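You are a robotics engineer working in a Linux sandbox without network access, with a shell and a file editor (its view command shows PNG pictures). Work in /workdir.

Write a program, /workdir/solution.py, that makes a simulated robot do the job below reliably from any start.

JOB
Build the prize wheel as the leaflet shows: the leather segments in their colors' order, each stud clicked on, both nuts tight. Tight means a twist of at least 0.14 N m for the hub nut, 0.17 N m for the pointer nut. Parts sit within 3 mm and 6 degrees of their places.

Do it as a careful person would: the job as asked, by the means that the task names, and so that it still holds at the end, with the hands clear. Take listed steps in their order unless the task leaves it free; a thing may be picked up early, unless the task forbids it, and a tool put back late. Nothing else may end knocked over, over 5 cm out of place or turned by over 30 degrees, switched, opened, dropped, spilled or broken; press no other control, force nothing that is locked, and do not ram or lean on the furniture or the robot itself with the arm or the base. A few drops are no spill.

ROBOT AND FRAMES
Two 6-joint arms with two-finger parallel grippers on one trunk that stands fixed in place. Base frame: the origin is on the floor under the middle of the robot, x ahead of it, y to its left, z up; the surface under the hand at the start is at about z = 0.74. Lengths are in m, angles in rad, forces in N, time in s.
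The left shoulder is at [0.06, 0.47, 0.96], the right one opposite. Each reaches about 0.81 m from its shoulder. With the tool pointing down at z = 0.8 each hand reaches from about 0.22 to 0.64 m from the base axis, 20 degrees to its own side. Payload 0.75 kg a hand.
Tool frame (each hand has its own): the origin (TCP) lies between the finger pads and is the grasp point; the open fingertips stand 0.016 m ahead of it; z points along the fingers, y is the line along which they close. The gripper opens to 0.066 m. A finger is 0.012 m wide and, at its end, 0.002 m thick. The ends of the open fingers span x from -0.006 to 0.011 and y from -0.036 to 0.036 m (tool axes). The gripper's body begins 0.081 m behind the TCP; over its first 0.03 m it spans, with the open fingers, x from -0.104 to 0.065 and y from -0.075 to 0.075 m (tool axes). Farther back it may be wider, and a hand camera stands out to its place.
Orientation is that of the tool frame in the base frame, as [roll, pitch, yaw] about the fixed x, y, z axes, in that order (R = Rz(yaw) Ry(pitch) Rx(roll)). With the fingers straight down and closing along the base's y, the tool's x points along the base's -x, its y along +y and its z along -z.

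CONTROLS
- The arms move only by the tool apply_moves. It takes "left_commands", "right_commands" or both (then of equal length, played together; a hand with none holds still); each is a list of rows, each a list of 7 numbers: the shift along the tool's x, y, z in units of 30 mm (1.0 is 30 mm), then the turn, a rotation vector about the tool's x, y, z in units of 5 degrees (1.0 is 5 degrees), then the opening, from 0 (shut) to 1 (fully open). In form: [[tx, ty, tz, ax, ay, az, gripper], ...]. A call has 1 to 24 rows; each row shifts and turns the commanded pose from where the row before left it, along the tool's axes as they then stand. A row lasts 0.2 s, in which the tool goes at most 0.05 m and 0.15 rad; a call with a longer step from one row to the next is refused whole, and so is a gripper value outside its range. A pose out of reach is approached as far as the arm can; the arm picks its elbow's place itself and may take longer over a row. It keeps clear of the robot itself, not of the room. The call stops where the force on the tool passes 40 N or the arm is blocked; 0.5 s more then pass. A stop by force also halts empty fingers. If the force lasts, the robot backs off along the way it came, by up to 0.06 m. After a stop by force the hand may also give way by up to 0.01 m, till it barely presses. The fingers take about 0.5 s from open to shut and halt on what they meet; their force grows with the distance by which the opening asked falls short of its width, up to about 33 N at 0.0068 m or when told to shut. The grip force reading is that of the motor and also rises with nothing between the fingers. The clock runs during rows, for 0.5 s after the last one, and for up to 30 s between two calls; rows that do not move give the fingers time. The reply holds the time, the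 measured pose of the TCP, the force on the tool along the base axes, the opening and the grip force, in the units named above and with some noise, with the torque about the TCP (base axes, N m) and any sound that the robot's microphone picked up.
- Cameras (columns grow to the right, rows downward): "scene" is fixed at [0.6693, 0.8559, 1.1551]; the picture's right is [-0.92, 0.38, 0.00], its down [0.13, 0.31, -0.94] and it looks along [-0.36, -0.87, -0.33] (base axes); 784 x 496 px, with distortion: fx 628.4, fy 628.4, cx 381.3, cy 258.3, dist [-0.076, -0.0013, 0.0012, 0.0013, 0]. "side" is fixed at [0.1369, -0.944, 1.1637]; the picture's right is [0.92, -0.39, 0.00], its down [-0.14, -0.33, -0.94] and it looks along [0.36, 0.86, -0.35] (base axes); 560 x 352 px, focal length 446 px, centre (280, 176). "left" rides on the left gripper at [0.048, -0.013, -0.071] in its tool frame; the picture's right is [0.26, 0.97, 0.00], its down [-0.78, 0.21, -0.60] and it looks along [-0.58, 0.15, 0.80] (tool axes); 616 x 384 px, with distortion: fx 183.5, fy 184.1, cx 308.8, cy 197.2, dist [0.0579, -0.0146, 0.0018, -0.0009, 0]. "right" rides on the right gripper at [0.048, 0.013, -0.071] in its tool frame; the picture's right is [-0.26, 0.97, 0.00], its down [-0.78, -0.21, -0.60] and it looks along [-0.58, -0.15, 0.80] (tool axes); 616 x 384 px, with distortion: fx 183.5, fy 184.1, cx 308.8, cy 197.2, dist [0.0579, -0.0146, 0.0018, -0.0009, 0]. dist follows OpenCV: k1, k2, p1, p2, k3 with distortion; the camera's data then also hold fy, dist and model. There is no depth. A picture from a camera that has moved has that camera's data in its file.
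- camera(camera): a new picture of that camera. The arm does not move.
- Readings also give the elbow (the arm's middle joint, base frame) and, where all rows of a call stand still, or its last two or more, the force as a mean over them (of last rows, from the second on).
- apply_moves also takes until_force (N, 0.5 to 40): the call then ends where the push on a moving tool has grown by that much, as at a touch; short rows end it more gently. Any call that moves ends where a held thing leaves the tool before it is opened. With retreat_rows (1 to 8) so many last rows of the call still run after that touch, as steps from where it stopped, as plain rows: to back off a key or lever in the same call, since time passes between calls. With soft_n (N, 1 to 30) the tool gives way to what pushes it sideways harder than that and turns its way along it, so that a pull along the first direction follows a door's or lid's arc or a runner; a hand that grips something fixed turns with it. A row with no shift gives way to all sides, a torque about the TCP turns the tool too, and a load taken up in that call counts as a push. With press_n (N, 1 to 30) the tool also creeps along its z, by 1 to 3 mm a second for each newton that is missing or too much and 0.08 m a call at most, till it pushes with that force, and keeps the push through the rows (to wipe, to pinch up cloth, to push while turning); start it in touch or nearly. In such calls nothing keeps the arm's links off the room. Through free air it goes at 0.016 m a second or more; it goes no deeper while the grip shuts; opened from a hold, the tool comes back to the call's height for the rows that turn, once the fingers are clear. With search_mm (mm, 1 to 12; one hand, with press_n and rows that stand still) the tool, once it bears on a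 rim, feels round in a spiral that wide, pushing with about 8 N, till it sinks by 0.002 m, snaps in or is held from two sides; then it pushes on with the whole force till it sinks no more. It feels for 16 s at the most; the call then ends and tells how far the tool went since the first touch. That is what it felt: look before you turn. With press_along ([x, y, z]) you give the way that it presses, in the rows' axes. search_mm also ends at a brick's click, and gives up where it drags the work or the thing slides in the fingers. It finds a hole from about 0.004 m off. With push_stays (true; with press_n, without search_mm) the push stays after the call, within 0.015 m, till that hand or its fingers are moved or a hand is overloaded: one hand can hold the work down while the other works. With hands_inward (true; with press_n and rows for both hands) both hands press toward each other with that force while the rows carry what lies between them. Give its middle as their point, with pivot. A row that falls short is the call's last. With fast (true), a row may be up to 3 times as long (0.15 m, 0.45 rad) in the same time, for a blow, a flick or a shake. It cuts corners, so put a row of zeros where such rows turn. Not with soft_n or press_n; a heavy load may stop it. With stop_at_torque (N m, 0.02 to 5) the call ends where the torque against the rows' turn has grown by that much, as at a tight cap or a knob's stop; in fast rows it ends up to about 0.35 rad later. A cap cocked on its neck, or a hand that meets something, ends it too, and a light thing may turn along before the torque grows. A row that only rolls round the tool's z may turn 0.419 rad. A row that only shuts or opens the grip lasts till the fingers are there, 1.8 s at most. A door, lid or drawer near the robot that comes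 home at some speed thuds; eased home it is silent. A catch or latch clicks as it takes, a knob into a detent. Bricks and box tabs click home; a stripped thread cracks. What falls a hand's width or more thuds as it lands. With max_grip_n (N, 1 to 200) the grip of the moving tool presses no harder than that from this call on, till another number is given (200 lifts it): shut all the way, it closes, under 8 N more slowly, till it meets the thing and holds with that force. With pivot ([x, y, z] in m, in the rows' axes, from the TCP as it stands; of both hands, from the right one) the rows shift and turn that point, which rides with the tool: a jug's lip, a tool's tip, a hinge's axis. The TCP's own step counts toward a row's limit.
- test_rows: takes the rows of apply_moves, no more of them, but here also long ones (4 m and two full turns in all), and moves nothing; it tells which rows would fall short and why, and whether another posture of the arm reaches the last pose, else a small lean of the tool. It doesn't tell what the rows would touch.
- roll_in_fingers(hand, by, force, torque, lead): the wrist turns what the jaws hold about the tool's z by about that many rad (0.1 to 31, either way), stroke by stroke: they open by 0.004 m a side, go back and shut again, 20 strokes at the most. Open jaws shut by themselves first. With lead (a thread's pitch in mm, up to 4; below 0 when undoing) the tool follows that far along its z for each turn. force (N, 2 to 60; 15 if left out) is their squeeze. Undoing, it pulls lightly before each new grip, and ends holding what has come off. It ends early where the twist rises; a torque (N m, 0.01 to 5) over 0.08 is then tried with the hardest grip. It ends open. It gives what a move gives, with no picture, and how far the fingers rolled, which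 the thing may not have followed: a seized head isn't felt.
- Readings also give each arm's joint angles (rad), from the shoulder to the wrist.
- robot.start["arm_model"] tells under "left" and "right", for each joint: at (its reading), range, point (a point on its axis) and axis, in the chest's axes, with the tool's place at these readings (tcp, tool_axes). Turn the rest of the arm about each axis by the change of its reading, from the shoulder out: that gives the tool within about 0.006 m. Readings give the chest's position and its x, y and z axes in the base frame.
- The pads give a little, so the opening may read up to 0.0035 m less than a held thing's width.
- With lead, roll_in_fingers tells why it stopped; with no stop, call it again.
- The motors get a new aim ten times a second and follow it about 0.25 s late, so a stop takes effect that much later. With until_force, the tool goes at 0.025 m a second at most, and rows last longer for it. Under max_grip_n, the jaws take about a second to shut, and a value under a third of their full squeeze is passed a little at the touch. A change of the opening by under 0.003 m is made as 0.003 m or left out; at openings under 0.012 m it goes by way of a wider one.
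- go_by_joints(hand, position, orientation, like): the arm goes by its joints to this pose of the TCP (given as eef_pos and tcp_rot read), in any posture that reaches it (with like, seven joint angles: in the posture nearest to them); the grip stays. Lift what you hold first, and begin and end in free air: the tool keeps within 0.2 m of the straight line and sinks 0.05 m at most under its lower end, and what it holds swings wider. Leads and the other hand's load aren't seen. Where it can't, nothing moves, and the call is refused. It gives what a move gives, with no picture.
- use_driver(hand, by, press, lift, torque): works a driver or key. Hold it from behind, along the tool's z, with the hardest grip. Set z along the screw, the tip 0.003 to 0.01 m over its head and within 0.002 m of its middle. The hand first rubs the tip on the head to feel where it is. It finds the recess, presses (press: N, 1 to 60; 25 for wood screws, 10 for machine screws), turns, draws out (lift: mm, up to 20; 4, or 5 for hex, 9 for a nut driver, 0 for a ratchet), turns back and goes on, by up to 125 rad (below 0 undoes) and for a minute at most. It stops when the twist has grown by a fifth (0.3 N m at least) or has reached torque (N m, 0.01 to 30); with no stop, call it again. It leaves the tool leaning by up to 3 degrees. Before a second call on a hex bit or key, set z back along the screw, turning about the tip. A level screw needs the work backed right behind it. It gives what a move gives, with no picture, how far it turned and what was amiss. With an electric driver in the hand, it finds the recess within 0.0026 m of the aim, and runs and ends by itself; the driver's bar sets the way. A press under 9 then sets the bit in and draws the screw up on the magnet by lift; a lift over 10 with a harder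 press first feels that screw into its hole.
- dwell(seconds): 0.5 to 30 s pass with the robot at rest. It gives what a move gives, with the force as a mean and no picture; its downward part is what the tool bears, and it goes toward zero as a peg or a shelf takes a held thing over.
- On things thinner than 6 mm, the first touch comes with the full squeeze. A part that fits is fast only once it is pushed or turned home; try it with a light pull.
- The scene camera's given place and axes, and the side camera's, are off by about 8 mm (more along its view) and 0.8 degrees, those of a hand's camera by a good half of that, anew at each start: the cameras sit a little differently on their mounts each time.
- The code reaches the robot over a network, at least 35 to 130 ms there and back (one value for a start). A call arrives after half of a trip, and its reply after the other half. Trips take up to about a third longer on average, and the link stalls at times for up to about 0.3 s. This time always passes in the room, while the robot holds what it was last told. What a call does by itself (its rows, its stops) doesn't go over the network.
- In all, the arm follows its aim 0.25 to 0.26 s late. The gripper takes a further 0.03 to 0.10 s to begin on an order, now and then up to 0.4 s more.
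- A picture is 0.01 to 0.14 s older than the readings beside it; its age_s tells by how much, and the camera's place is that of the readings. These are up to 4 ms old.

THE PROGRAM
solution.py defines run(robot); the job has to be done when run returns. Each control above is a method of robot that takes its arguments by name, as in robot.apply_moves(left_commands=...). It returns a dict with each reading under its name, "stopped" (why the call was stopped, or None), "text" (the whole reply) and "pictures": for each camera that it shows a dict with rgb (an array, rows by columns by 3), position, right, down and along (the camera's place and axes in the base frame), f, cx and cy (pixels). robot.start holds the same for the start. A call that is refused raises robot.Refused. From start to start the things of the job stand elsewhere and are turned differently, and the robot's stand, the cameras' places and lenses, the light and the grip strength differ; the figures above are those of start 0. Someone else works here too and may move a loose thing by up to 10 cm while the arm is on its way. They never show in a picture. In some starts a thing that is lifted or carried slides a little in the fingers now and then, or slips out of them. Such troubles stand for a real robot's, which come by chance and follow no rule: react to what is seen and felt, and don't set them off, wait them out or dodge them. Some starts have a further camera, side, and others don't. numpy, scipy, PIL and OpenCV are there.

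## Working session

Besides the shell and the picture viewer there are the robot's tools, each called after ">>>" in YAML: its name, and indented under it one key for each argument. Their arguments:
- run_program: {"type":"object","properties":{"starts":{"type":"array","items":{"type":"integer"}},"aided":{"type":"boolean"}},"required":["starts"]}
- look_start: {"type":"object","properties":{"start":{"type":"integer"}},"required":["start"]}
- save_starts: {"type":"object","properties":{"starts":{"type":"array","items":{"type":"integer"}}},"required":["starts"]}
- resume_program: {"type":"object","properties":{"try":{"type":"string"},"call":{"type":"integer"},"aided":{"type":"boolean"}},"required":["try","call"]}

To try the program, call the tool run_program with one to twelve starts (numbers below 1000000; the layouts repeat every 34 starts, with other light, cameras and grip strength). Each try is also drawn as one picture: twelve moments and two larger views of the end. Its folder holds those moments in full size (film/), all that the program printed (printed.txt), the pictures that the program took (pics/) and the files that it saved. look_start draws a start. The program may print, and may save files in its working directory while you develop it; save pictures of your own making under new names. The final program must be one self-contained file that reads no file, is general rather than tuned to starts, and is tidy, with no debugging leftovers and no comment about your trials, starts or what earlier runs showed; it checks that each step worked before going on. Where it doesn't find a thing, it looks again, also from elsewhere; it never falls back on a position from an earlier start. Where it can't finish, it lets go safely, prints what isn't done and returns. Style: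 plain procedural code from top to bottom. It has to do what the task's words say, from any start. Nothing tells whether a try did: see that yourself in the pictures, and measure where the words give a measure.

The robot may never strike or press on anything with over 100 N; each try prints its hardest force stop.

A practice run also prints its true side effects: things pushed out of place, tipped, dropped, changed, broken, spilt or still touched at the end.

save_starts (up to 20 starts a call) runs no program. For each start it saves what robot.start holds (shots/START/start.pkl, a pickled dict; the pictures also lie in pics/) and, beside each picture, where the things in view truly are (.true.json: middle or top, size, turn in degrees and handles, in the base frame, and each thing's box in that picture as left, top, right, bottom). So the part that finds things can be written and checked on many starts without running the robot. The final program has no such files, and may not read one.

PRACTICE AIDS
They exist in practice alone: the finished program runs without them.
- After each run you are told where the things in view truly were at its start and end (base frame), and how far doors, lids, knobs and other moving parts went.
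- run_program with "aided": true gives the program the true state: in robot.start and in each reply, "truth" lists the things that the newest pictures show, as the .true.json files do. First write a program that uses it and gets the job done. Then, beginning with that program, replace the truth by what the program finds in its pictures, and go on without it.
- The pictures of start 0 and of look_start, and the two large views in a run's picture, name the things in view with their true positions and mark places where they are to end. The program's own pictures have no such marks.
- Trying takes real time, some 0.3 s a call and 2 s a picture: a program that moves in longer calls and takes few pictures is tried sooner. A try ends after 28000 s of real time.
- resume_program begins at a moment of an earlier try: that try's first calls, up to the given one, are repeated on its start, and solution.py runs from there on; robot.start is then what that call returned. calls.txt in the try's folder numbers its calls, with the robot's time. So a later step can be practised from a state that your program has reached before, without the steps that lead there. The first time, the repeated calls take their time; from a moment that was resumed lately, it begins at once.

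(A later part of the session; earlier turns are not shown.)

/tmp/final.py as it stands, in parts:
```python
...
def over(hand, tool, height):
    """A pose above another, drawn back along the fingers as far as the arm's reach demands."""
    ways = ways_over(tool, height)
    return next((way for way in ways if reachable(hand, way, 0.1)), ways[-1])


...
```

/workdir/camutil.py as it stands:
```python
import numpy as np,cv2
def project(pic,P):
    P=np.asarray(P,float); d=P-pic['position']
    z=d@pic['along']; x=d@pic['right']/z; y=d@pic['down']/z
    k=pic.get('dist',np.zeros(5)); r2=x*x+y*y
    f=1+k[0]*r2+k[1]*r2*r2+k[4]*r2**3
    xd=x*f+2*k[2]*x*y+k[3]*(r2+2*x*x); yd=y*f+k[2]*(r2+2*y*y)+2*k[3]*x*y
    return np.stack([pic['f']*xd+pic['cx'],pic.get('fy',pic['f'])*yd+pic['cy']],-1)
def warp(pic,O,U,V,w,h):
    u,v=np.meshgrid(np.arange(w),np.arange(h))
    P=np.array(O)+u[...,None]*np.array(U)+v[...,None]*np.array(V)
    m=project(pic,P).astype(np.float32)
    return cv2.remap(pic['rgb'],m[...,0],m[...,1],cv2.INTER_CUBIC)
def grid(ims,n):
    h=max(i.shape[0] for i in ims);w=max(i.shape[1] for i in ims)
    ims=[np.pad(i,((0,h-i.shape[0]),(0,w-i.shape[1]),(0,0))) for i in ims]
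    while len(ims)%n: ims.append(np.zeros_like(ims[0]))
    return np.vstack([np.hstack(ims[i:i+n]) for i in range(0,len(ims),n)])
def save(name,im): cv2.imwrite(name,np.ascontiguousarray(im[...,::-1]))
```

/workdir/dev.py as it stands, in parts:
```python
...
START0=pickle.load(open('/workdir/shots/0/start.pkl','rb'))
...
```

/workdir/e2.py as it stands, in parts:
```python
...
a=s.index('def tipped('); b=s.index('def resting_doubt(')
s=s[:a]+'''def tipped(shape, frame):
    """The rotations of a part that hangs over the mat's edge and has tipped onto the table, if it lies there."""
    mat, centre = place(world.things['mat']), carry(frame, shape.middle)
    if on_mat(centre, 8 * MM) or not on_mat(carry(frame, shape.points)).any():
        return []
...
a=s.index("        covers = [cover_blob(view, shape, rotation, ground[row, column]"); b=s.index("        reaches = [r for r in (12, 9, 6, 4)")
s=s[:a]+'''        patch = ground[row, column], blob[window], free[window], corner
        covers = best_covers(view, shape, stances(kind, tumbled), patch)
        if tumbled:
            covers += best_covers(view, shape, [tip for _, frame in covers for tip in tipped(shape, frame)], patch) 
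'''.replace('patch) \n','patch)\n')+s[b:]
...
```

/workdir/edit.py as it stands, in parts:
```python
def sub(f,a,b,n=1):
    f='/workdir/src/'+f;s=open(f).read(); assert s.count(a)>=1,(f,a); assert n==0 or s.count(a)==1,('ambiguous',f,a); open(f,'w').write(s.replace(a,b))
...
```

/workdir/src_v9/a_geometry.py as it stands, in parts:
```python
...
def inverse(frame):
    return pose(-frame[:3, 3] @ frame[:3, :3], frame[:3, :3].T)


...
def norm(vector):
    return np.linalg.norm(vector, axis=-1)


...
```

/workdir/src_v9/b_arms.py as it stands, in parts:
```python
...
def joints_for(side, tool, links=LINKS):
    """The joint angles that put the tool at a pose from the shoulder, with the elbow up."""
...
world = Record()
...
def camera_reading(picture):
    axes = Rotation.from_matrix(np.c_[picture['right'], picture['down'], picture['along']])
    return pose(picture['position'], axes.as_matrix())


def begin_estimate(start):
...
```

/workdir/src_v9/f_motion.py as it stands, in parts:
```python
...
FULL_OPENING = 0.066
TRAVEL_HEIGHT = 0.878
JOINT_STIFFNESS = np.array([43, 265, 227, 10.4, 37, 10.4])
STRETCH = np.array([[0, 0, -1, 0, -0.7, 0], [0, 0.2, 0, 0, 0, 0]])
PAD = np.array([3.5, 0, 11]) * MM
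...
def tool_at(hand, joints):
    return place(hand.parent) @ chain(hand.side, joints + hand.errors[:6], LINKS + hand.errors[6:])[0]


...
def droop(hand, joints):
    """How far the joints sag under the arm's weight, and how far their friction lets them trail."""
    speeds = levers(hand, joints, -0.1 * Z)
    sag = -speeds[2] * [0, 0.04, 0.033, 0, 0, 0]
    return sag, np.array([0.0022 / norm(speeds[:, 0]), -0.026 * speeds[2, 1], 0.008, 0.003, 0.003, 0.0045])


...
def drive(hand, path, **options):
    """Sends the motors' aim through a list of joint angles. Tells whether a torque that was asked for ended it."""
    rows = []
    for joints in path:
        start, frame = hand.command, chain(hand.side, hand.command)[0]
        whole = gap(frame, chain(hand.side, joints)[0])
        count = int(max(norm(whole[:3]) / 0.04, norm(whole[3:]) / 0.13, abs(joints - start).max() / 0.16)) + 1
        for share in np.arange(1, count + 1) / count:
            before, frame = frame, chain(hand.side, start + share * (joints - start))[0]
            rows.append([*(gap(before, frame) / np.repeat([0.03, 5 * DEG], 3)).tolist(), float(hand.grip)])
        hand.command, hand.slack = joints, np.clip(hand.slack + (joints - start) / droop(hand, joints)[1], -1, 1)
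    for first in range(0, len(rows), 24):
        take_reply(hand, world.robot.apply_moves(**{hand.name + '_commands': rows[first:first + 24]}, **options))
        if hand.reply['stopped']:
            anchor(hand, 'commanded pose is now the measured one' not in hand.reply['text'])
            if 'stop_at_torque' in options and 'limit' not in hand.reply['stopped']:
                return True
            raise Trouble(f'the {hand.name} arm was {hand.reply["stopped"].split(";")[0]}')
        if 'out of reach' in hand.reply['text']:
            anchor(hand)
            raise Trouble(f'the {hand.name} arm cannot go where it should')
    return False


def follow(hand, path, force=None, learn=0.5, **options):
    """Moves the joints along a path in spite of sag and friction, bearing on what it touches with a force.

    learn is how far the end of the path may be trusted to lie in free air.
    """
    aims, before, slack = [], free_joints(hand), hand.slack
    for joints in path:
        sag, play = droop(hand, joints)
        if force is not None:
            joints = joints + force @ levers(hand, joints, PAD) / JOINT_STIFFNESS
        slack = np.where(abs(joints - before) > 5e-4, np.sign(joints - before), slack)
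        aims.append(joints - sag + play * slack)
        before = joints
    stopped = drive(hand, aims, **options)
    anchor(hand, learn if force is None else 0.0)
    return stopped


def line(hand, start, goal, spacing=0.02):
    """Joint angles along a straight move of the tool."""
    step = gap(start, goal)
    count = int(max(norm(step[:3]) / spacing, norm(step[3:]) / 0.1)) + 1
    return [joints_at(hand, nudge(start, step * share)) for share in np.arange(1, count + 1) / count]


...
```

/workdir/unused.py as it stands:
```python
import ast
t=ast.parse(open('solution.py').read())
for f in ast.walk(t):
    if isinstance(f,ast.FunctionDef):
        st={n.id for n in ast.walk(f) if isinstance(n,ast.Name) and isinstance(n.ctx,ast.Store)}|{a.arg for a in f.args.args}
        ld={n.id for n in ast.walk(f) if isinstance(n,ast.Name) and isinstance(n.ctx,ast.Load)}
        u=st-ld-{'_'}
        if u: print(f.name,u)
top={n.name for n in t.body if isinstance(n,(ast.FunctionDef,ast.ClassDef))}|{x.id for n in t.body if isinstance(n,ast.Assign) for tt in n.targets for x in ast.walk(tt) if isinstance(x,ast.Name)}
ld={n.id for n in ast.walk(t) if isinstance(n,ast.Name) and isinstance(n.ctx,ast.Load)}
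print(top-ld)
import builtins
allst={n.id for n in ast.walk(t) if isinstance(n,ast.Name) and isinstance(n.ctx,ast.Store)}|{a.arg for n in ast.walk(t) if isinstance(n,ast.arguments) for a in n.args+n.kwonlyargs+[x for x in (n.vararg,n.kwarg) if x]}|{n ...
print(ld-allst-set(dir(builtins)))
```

View /tmp/a.png

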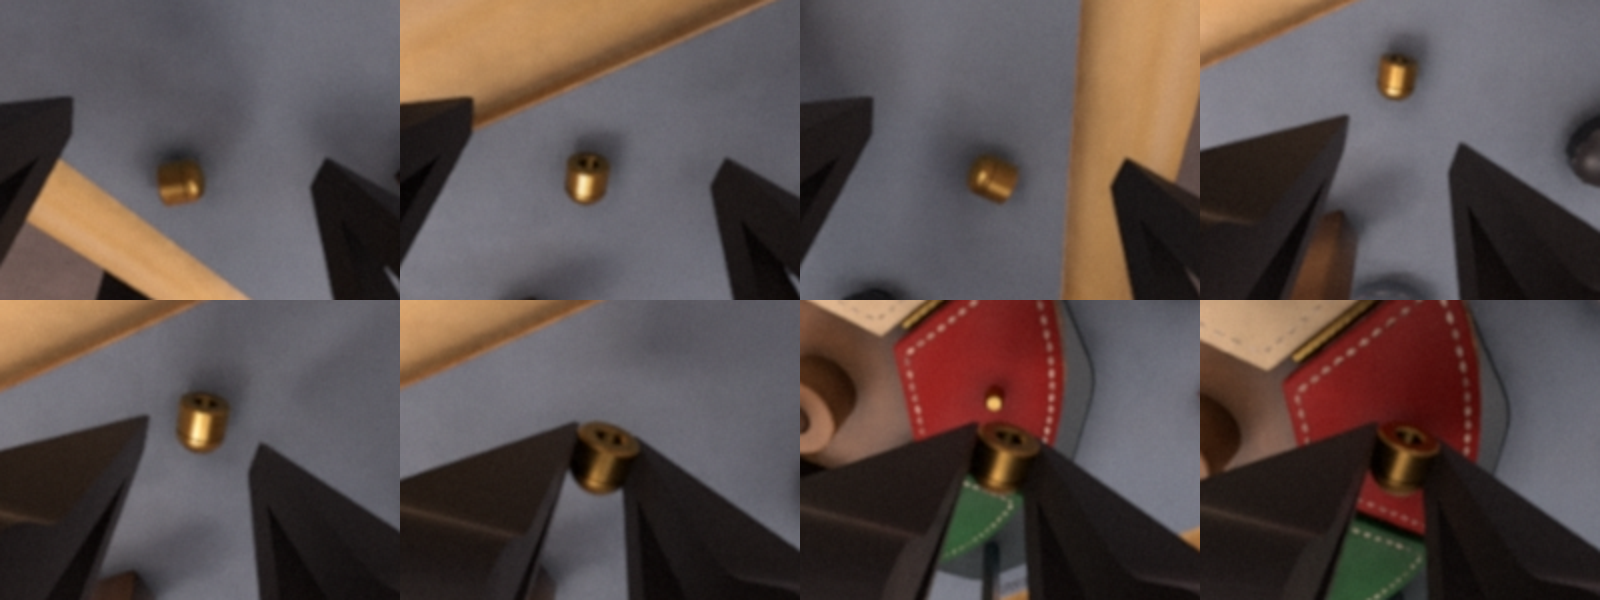

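```bash
cd /workdir; cat > t121.py <<'E'
from dev import *
import json
from PIL import Image, ImageDraw
begin_estimate(START0)
rows=[]
for s in (340,355,358,370,373):
    fs=sorted([f for f in glob.glob('runs/039_start%d/pics/*.json'%s) if 'left' in f or 'right' in f],key=lambda f:int(os.path.basename(f).split('_')[0]))
    T=[]
    for f in fs:
        h=world.hands['left' if 'left' in f else 'right']; F=camera_reading(json.load(open(f)))@inverse(h.mount); T.append((f,F[:3,3],joints_for(h.side,inverse(h.shoulder)@F)))
    i=0
    while i<len(T):
        j=i
        while j+1<len(T) and norm(T[j+1][1]-T[i][1])<0.02 and 0.81<T[j+1][1][2]<0.86: j+=1
        n=[int(os.path.basename(T[k][0]).split('_')[0]) for k in (i,j)]
        if j-i>=3 and n[1]-n[0]>45:
            print(s,n,j-i,T[i][1],'elbow %.2f %.2f'%(T[i][2][2],T[j][2][2]))
            ims=[]
            for k in (i-4,i-3,i-2,i-1,i,j):
                im=Image.open(T[k][0][:-4]+'png').convert('RGB').crop((248,130,368,220)).resize((240,180),Image.BICUBIC)
                ImageDraw.Draw(im).text((2,2),'%d %s'%(s,os.path.basename(T[k][0]))); ims.append(np.array(im))
            rows.append(np.hstack(ims))
        i=j+1
Image.fromarray(np.vstack(rows)).save('/tmp/a.png')
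E
python3 t121.py
```

```text
340 [533, 700] 20 [ 0.393 -0.03   0.845] elbow 0.97 1.11
340 [910, 983] 9 [ 0.393 -0.032  0.846] elbow 0.79 0.82
340 [1225, 1278] 4 [ 0.399 -0.18   0.86 ] elbow 1.63 1.66
355 [452, 506] 5 [0.452 0.009 0.838] elbow 0.97 0.98
355 [684, 865] 20 [0.479 0.003 0.837] elbow 0.94 1.06
355 [918, 967] 5 [ 0.496 -0.01   0.84 ] elbow 0.91 0.93
355 [1232, 1311] 6 [ 0.397 -0.189  0.862] elbow 1.66 1.67
358 [418, 490] 10 [ 0.354 -0.09   0.843] elbow 1.75 1.79
358 [923, 999] 6 [ 0.359 -0.156  0.865] elbow 1.69 1.73
370 [799, 854] 6 [ 0.401 -0.02   0.836] elbow 0.77 0.81
370 [914, 1042] 17 [ 0.378 -0.076  0.835] elbow 0.87 0.84
370 [1361, 1454] 7 [ 0.397 -0.187  0.861] elbow 1.66 1.65
373 [609, 657] 5 [ 0.479 -0.004  0.841] elbow 0.95 0.91
373 [707, 885] 20 [0.436 0.002 0.841] elbow 0.94 0.88
373 [940, 1103] 17 [0.44  0.001 0.839] elbow 0.88 0.95
373 [1174, 1318] 16 [ 0.421 -0.004  0.84 ] elbow 0.94 1.00
373 [1400, 1575] 21 [0.437 0.004 0.841] elbow 0.99 0.94
373 [2018, 2101] 6 [ 0.404 -0.204  0.861] elbow 1.70 1.71
```

View /tmp/a.png

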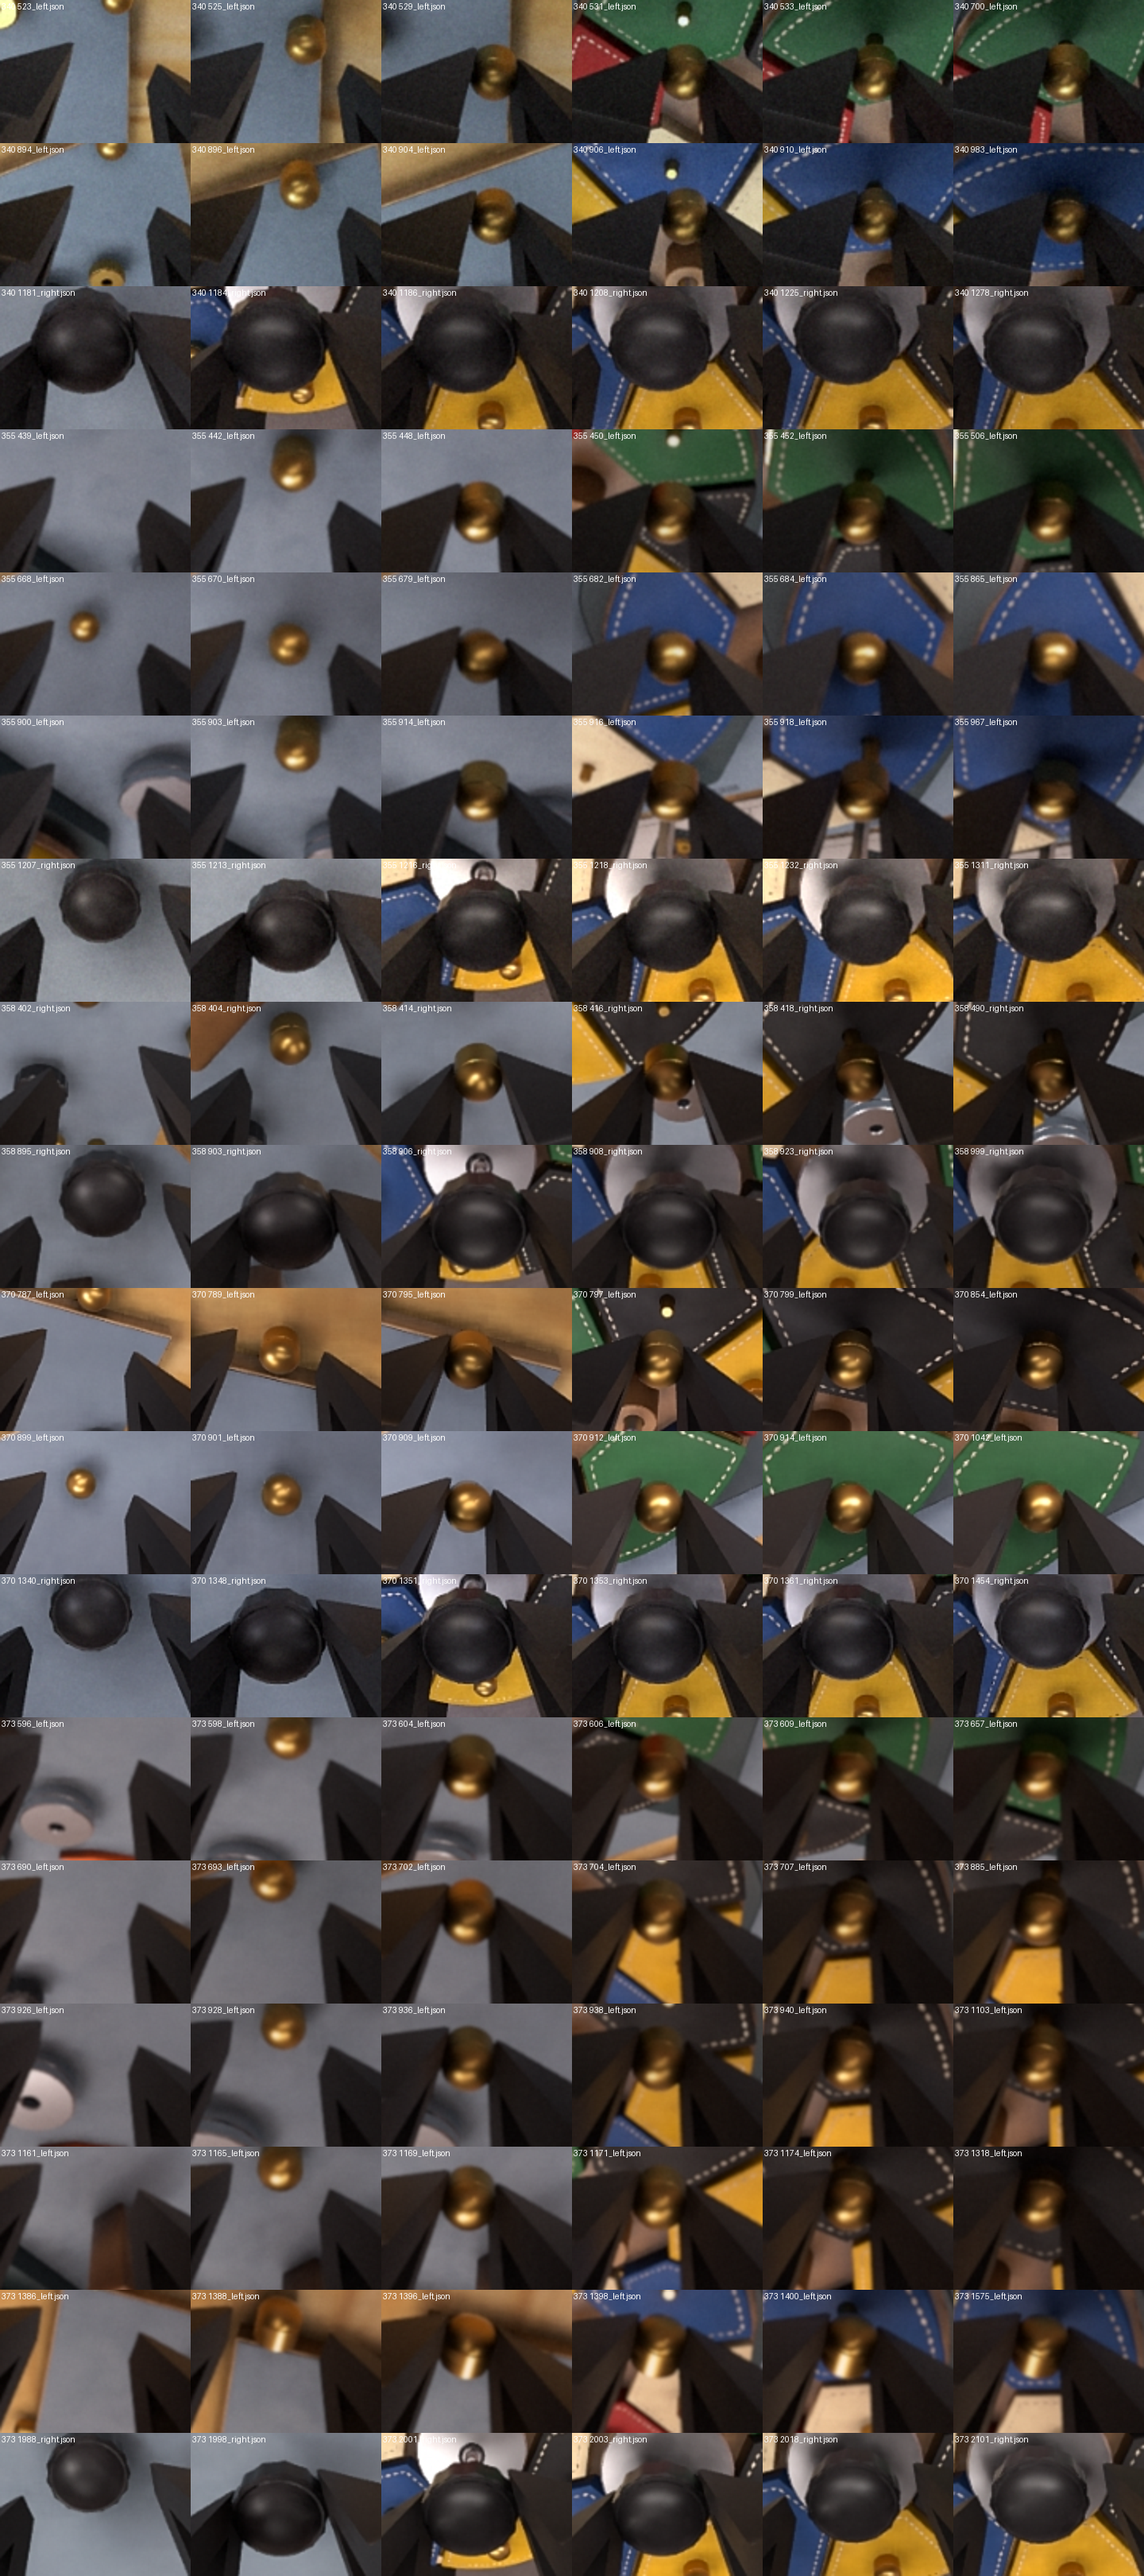

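```bash
cd /workdir; cat > t122.py <<'E'
import pickle,glob,numpy as np
np.set_printoptions(precision=2,suppress=True,linewidth=200)
rows=[];low=[]
for f in sorted(glob.glob('runs/03[5-8]_*/drives.pkl')):
    for call,name,ft,held,before,path,joints,slack in pickle.load(open(f,'rb')):
        rows.append((joints[2],np.linalg.norm(ft[:3]),path[:,2].min()))
        if path[:,2].min()<0.56: low.append((f[5:17],call,name,held,round(path[:,2].min(),2),round(joints[2],2),round(np.linalg.norm(ft[:3]))))
r=np.array(rows)
for a in np.arange(0.2,1.0,0.05):
    m=(r[:,0]>=a)&(r[:,0]<a+0.05)
    if m.any(): print('%.2f'%a,m.sum(),np.percentile(r[m,1],[50,90,100]))
print(len(low))
for l in low[:70]: print(l)
E
python3 t122.py
```

```text
0.25 1 [8.36 8.36 8.36]
0.40 1 [21.02 21.02 21.02]
0.45 2 [21.55 21.79 21.85]
0.50 3 [10.95 11.26 11.33]
0.55 62 [ 8.14 21.9  23.66]
0.60 120 [ 6.68 18.79 22.38]
0.65 508 [ 6.59 19.07 25.1 ]
0.70 1384 [ 6.37 18.51 26.46]
0.75 1676 [ 5.97 18.49 28.74]
0.80 2921 [ 5.53 15.93 29.07]
0.85 3662 [ 5.4  15.61 30.58]
0.90 5285 [ 5.3  13.97 28.29]
0.95 4882 [ 5.29 13.88 27.78]
10
('035_start225', 252, 'right', 'segment', np.float64(0.53), np.float64(0.53), 5)
('035_start232', 466, 'right', None, np.float64(0.56), np.float64(0.57), 5)
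('036_start272', 1460, 'right', None, np.float64(0.55), np.float64(0.56), 21)
('036_start276', 1163, 'right', 'arrow', np.float64(0.55), np.float64(0.56), 24)
('036_start276', 1179, 'right', None, np.float64(0.46), np.float64(0.47), 21)
('038_start288', 387, 'right', 'segment', np.float64(0.41), np.float64(0.42), 21)
('038_start288', 964, 'left', 'stud', np.float64(0.45), np.float64(0.47), 22)
('038_start288', 1883, 'right', 'arrow', np.float64(0.18), np.float64(0.27), 8)
('038_start335', 503, 'left', 'stud', np.float64(0.56), np.float64(0.57), 16)
('038_start337', 214, 'right', None, np.float64(0.51), np.float64(0.54), 11)
```

```bash
cd /workdir; cat > e6.py <<'E'
from edit import *
sub('f_motion.py','''TRAVEL_HEIGHT = 0.878
''','''TRAVEL_HEIGHT = 0.878
LEAST_BEND = 0.5
''')
sub('f_motion.py','''def follow(hand, path, force=None, learn=0.5, **options):
''','''def bent(joints):
    """Joint angles with the wrist drawn in from full stretch, where the reckoned force is meaningless."""
    return joints + max(0.0, LEAST_BEND - joints[2]) * np.array([0, -0.5, 1, 0, -0.5, 0])


def follow(hand, path, force=None, learn=0.5, **options):
''')
sub('f_motion.py','''    for joints in path:
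        sag, play = droop(hand, joints)
        if force is not None:''','''    for joints in map(bent, path):
        sag, play = droop(hand, joints)
        if force is not None:''')
E
python3 e6.py; python3 final.py; python3 unused.py; diff final_v1.py solution.py; cat > t123.py <<'E'
from dev import *
begin_estimate(START0); h=world.hands['left']
T=tool_at(h,np.array([0.742,1.067,0.57,0,1.602,0.027]))
goal=over(h,T,0.07)
for j in line(h,T,goal,0.01): 
    F=tool_at(h,bent(j)); print(j,bent(j),F[:3,3],F[:3,2])
E
python3 t123.py; cp solution.py final_v2.py
```

```text
2512 lines
match_stance {'total'}
{'run'}
{'itertools', 'ConvexHull', 'cv2', 'np', 'contextlib', 'Rotation'}
1029a1030
> LEAST_BEND = 0.5
1125a1127,1131
> def bent(joints):
>     """Joint angles with the wrist drawn in from full stretch, where the reckoned force is meaningless."""
>     return joints + max(0.0, LEAST_BEND - joints[2]) * np.array([0, -0.5, 1, 0, -0.5, 0])
> 
> 
1132c1138
<     for joints in path:
---
>     for joints in map(bent, path):
[0.742 1.072 0.527 0.    1.64  0.027] [0.742 1.072 0.527 0.    1.64  0.027] [0.482 0.083 0.844] [-0.072  0.066 -0.995]
[0.742 1.082 0.475 0.    1.683 0.027] [0.742 1.069 0.5   0.    1.67  0.027] [0.482 0.083 0.854] [-0.072  0.066 -0.995]
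[0.742 1.1   0.405 0.    1.734 0.027] [0.742 1.053 0.5   0.    1.686 0.027] [0.481 0.084 0.864] [-0.072  0.066 -0.995]
[ 0.742  1.144  0.283 -0.     1.811  0.027] [ 0.742  1.036  0.5   -0.     1.703  0.027] [0.479 0.086 0.873] [-0.072  0.066 -0.995]
[0.742 1.172 0.196 0.    1.871 0.027] [0.742 1.02  0.5   0.    1.719 0.027] [0.478 0.087 0.883] [-0.072  0.066 -0.995]
[0.742 1.156 0.196 0.    1.887 0.027] [0.742 1.004 0.5   0.    1.735 0.027] [0.476 0.088 0.892] [-0.072  0.066 -0.995]
[0.742 1.141 0.196 0.    1.902 0.027] [0.742 0.989 0.5   0.    1.75  0.027] [0.475 0.09  0.901] [-0.072  0.066 -0.995]
```

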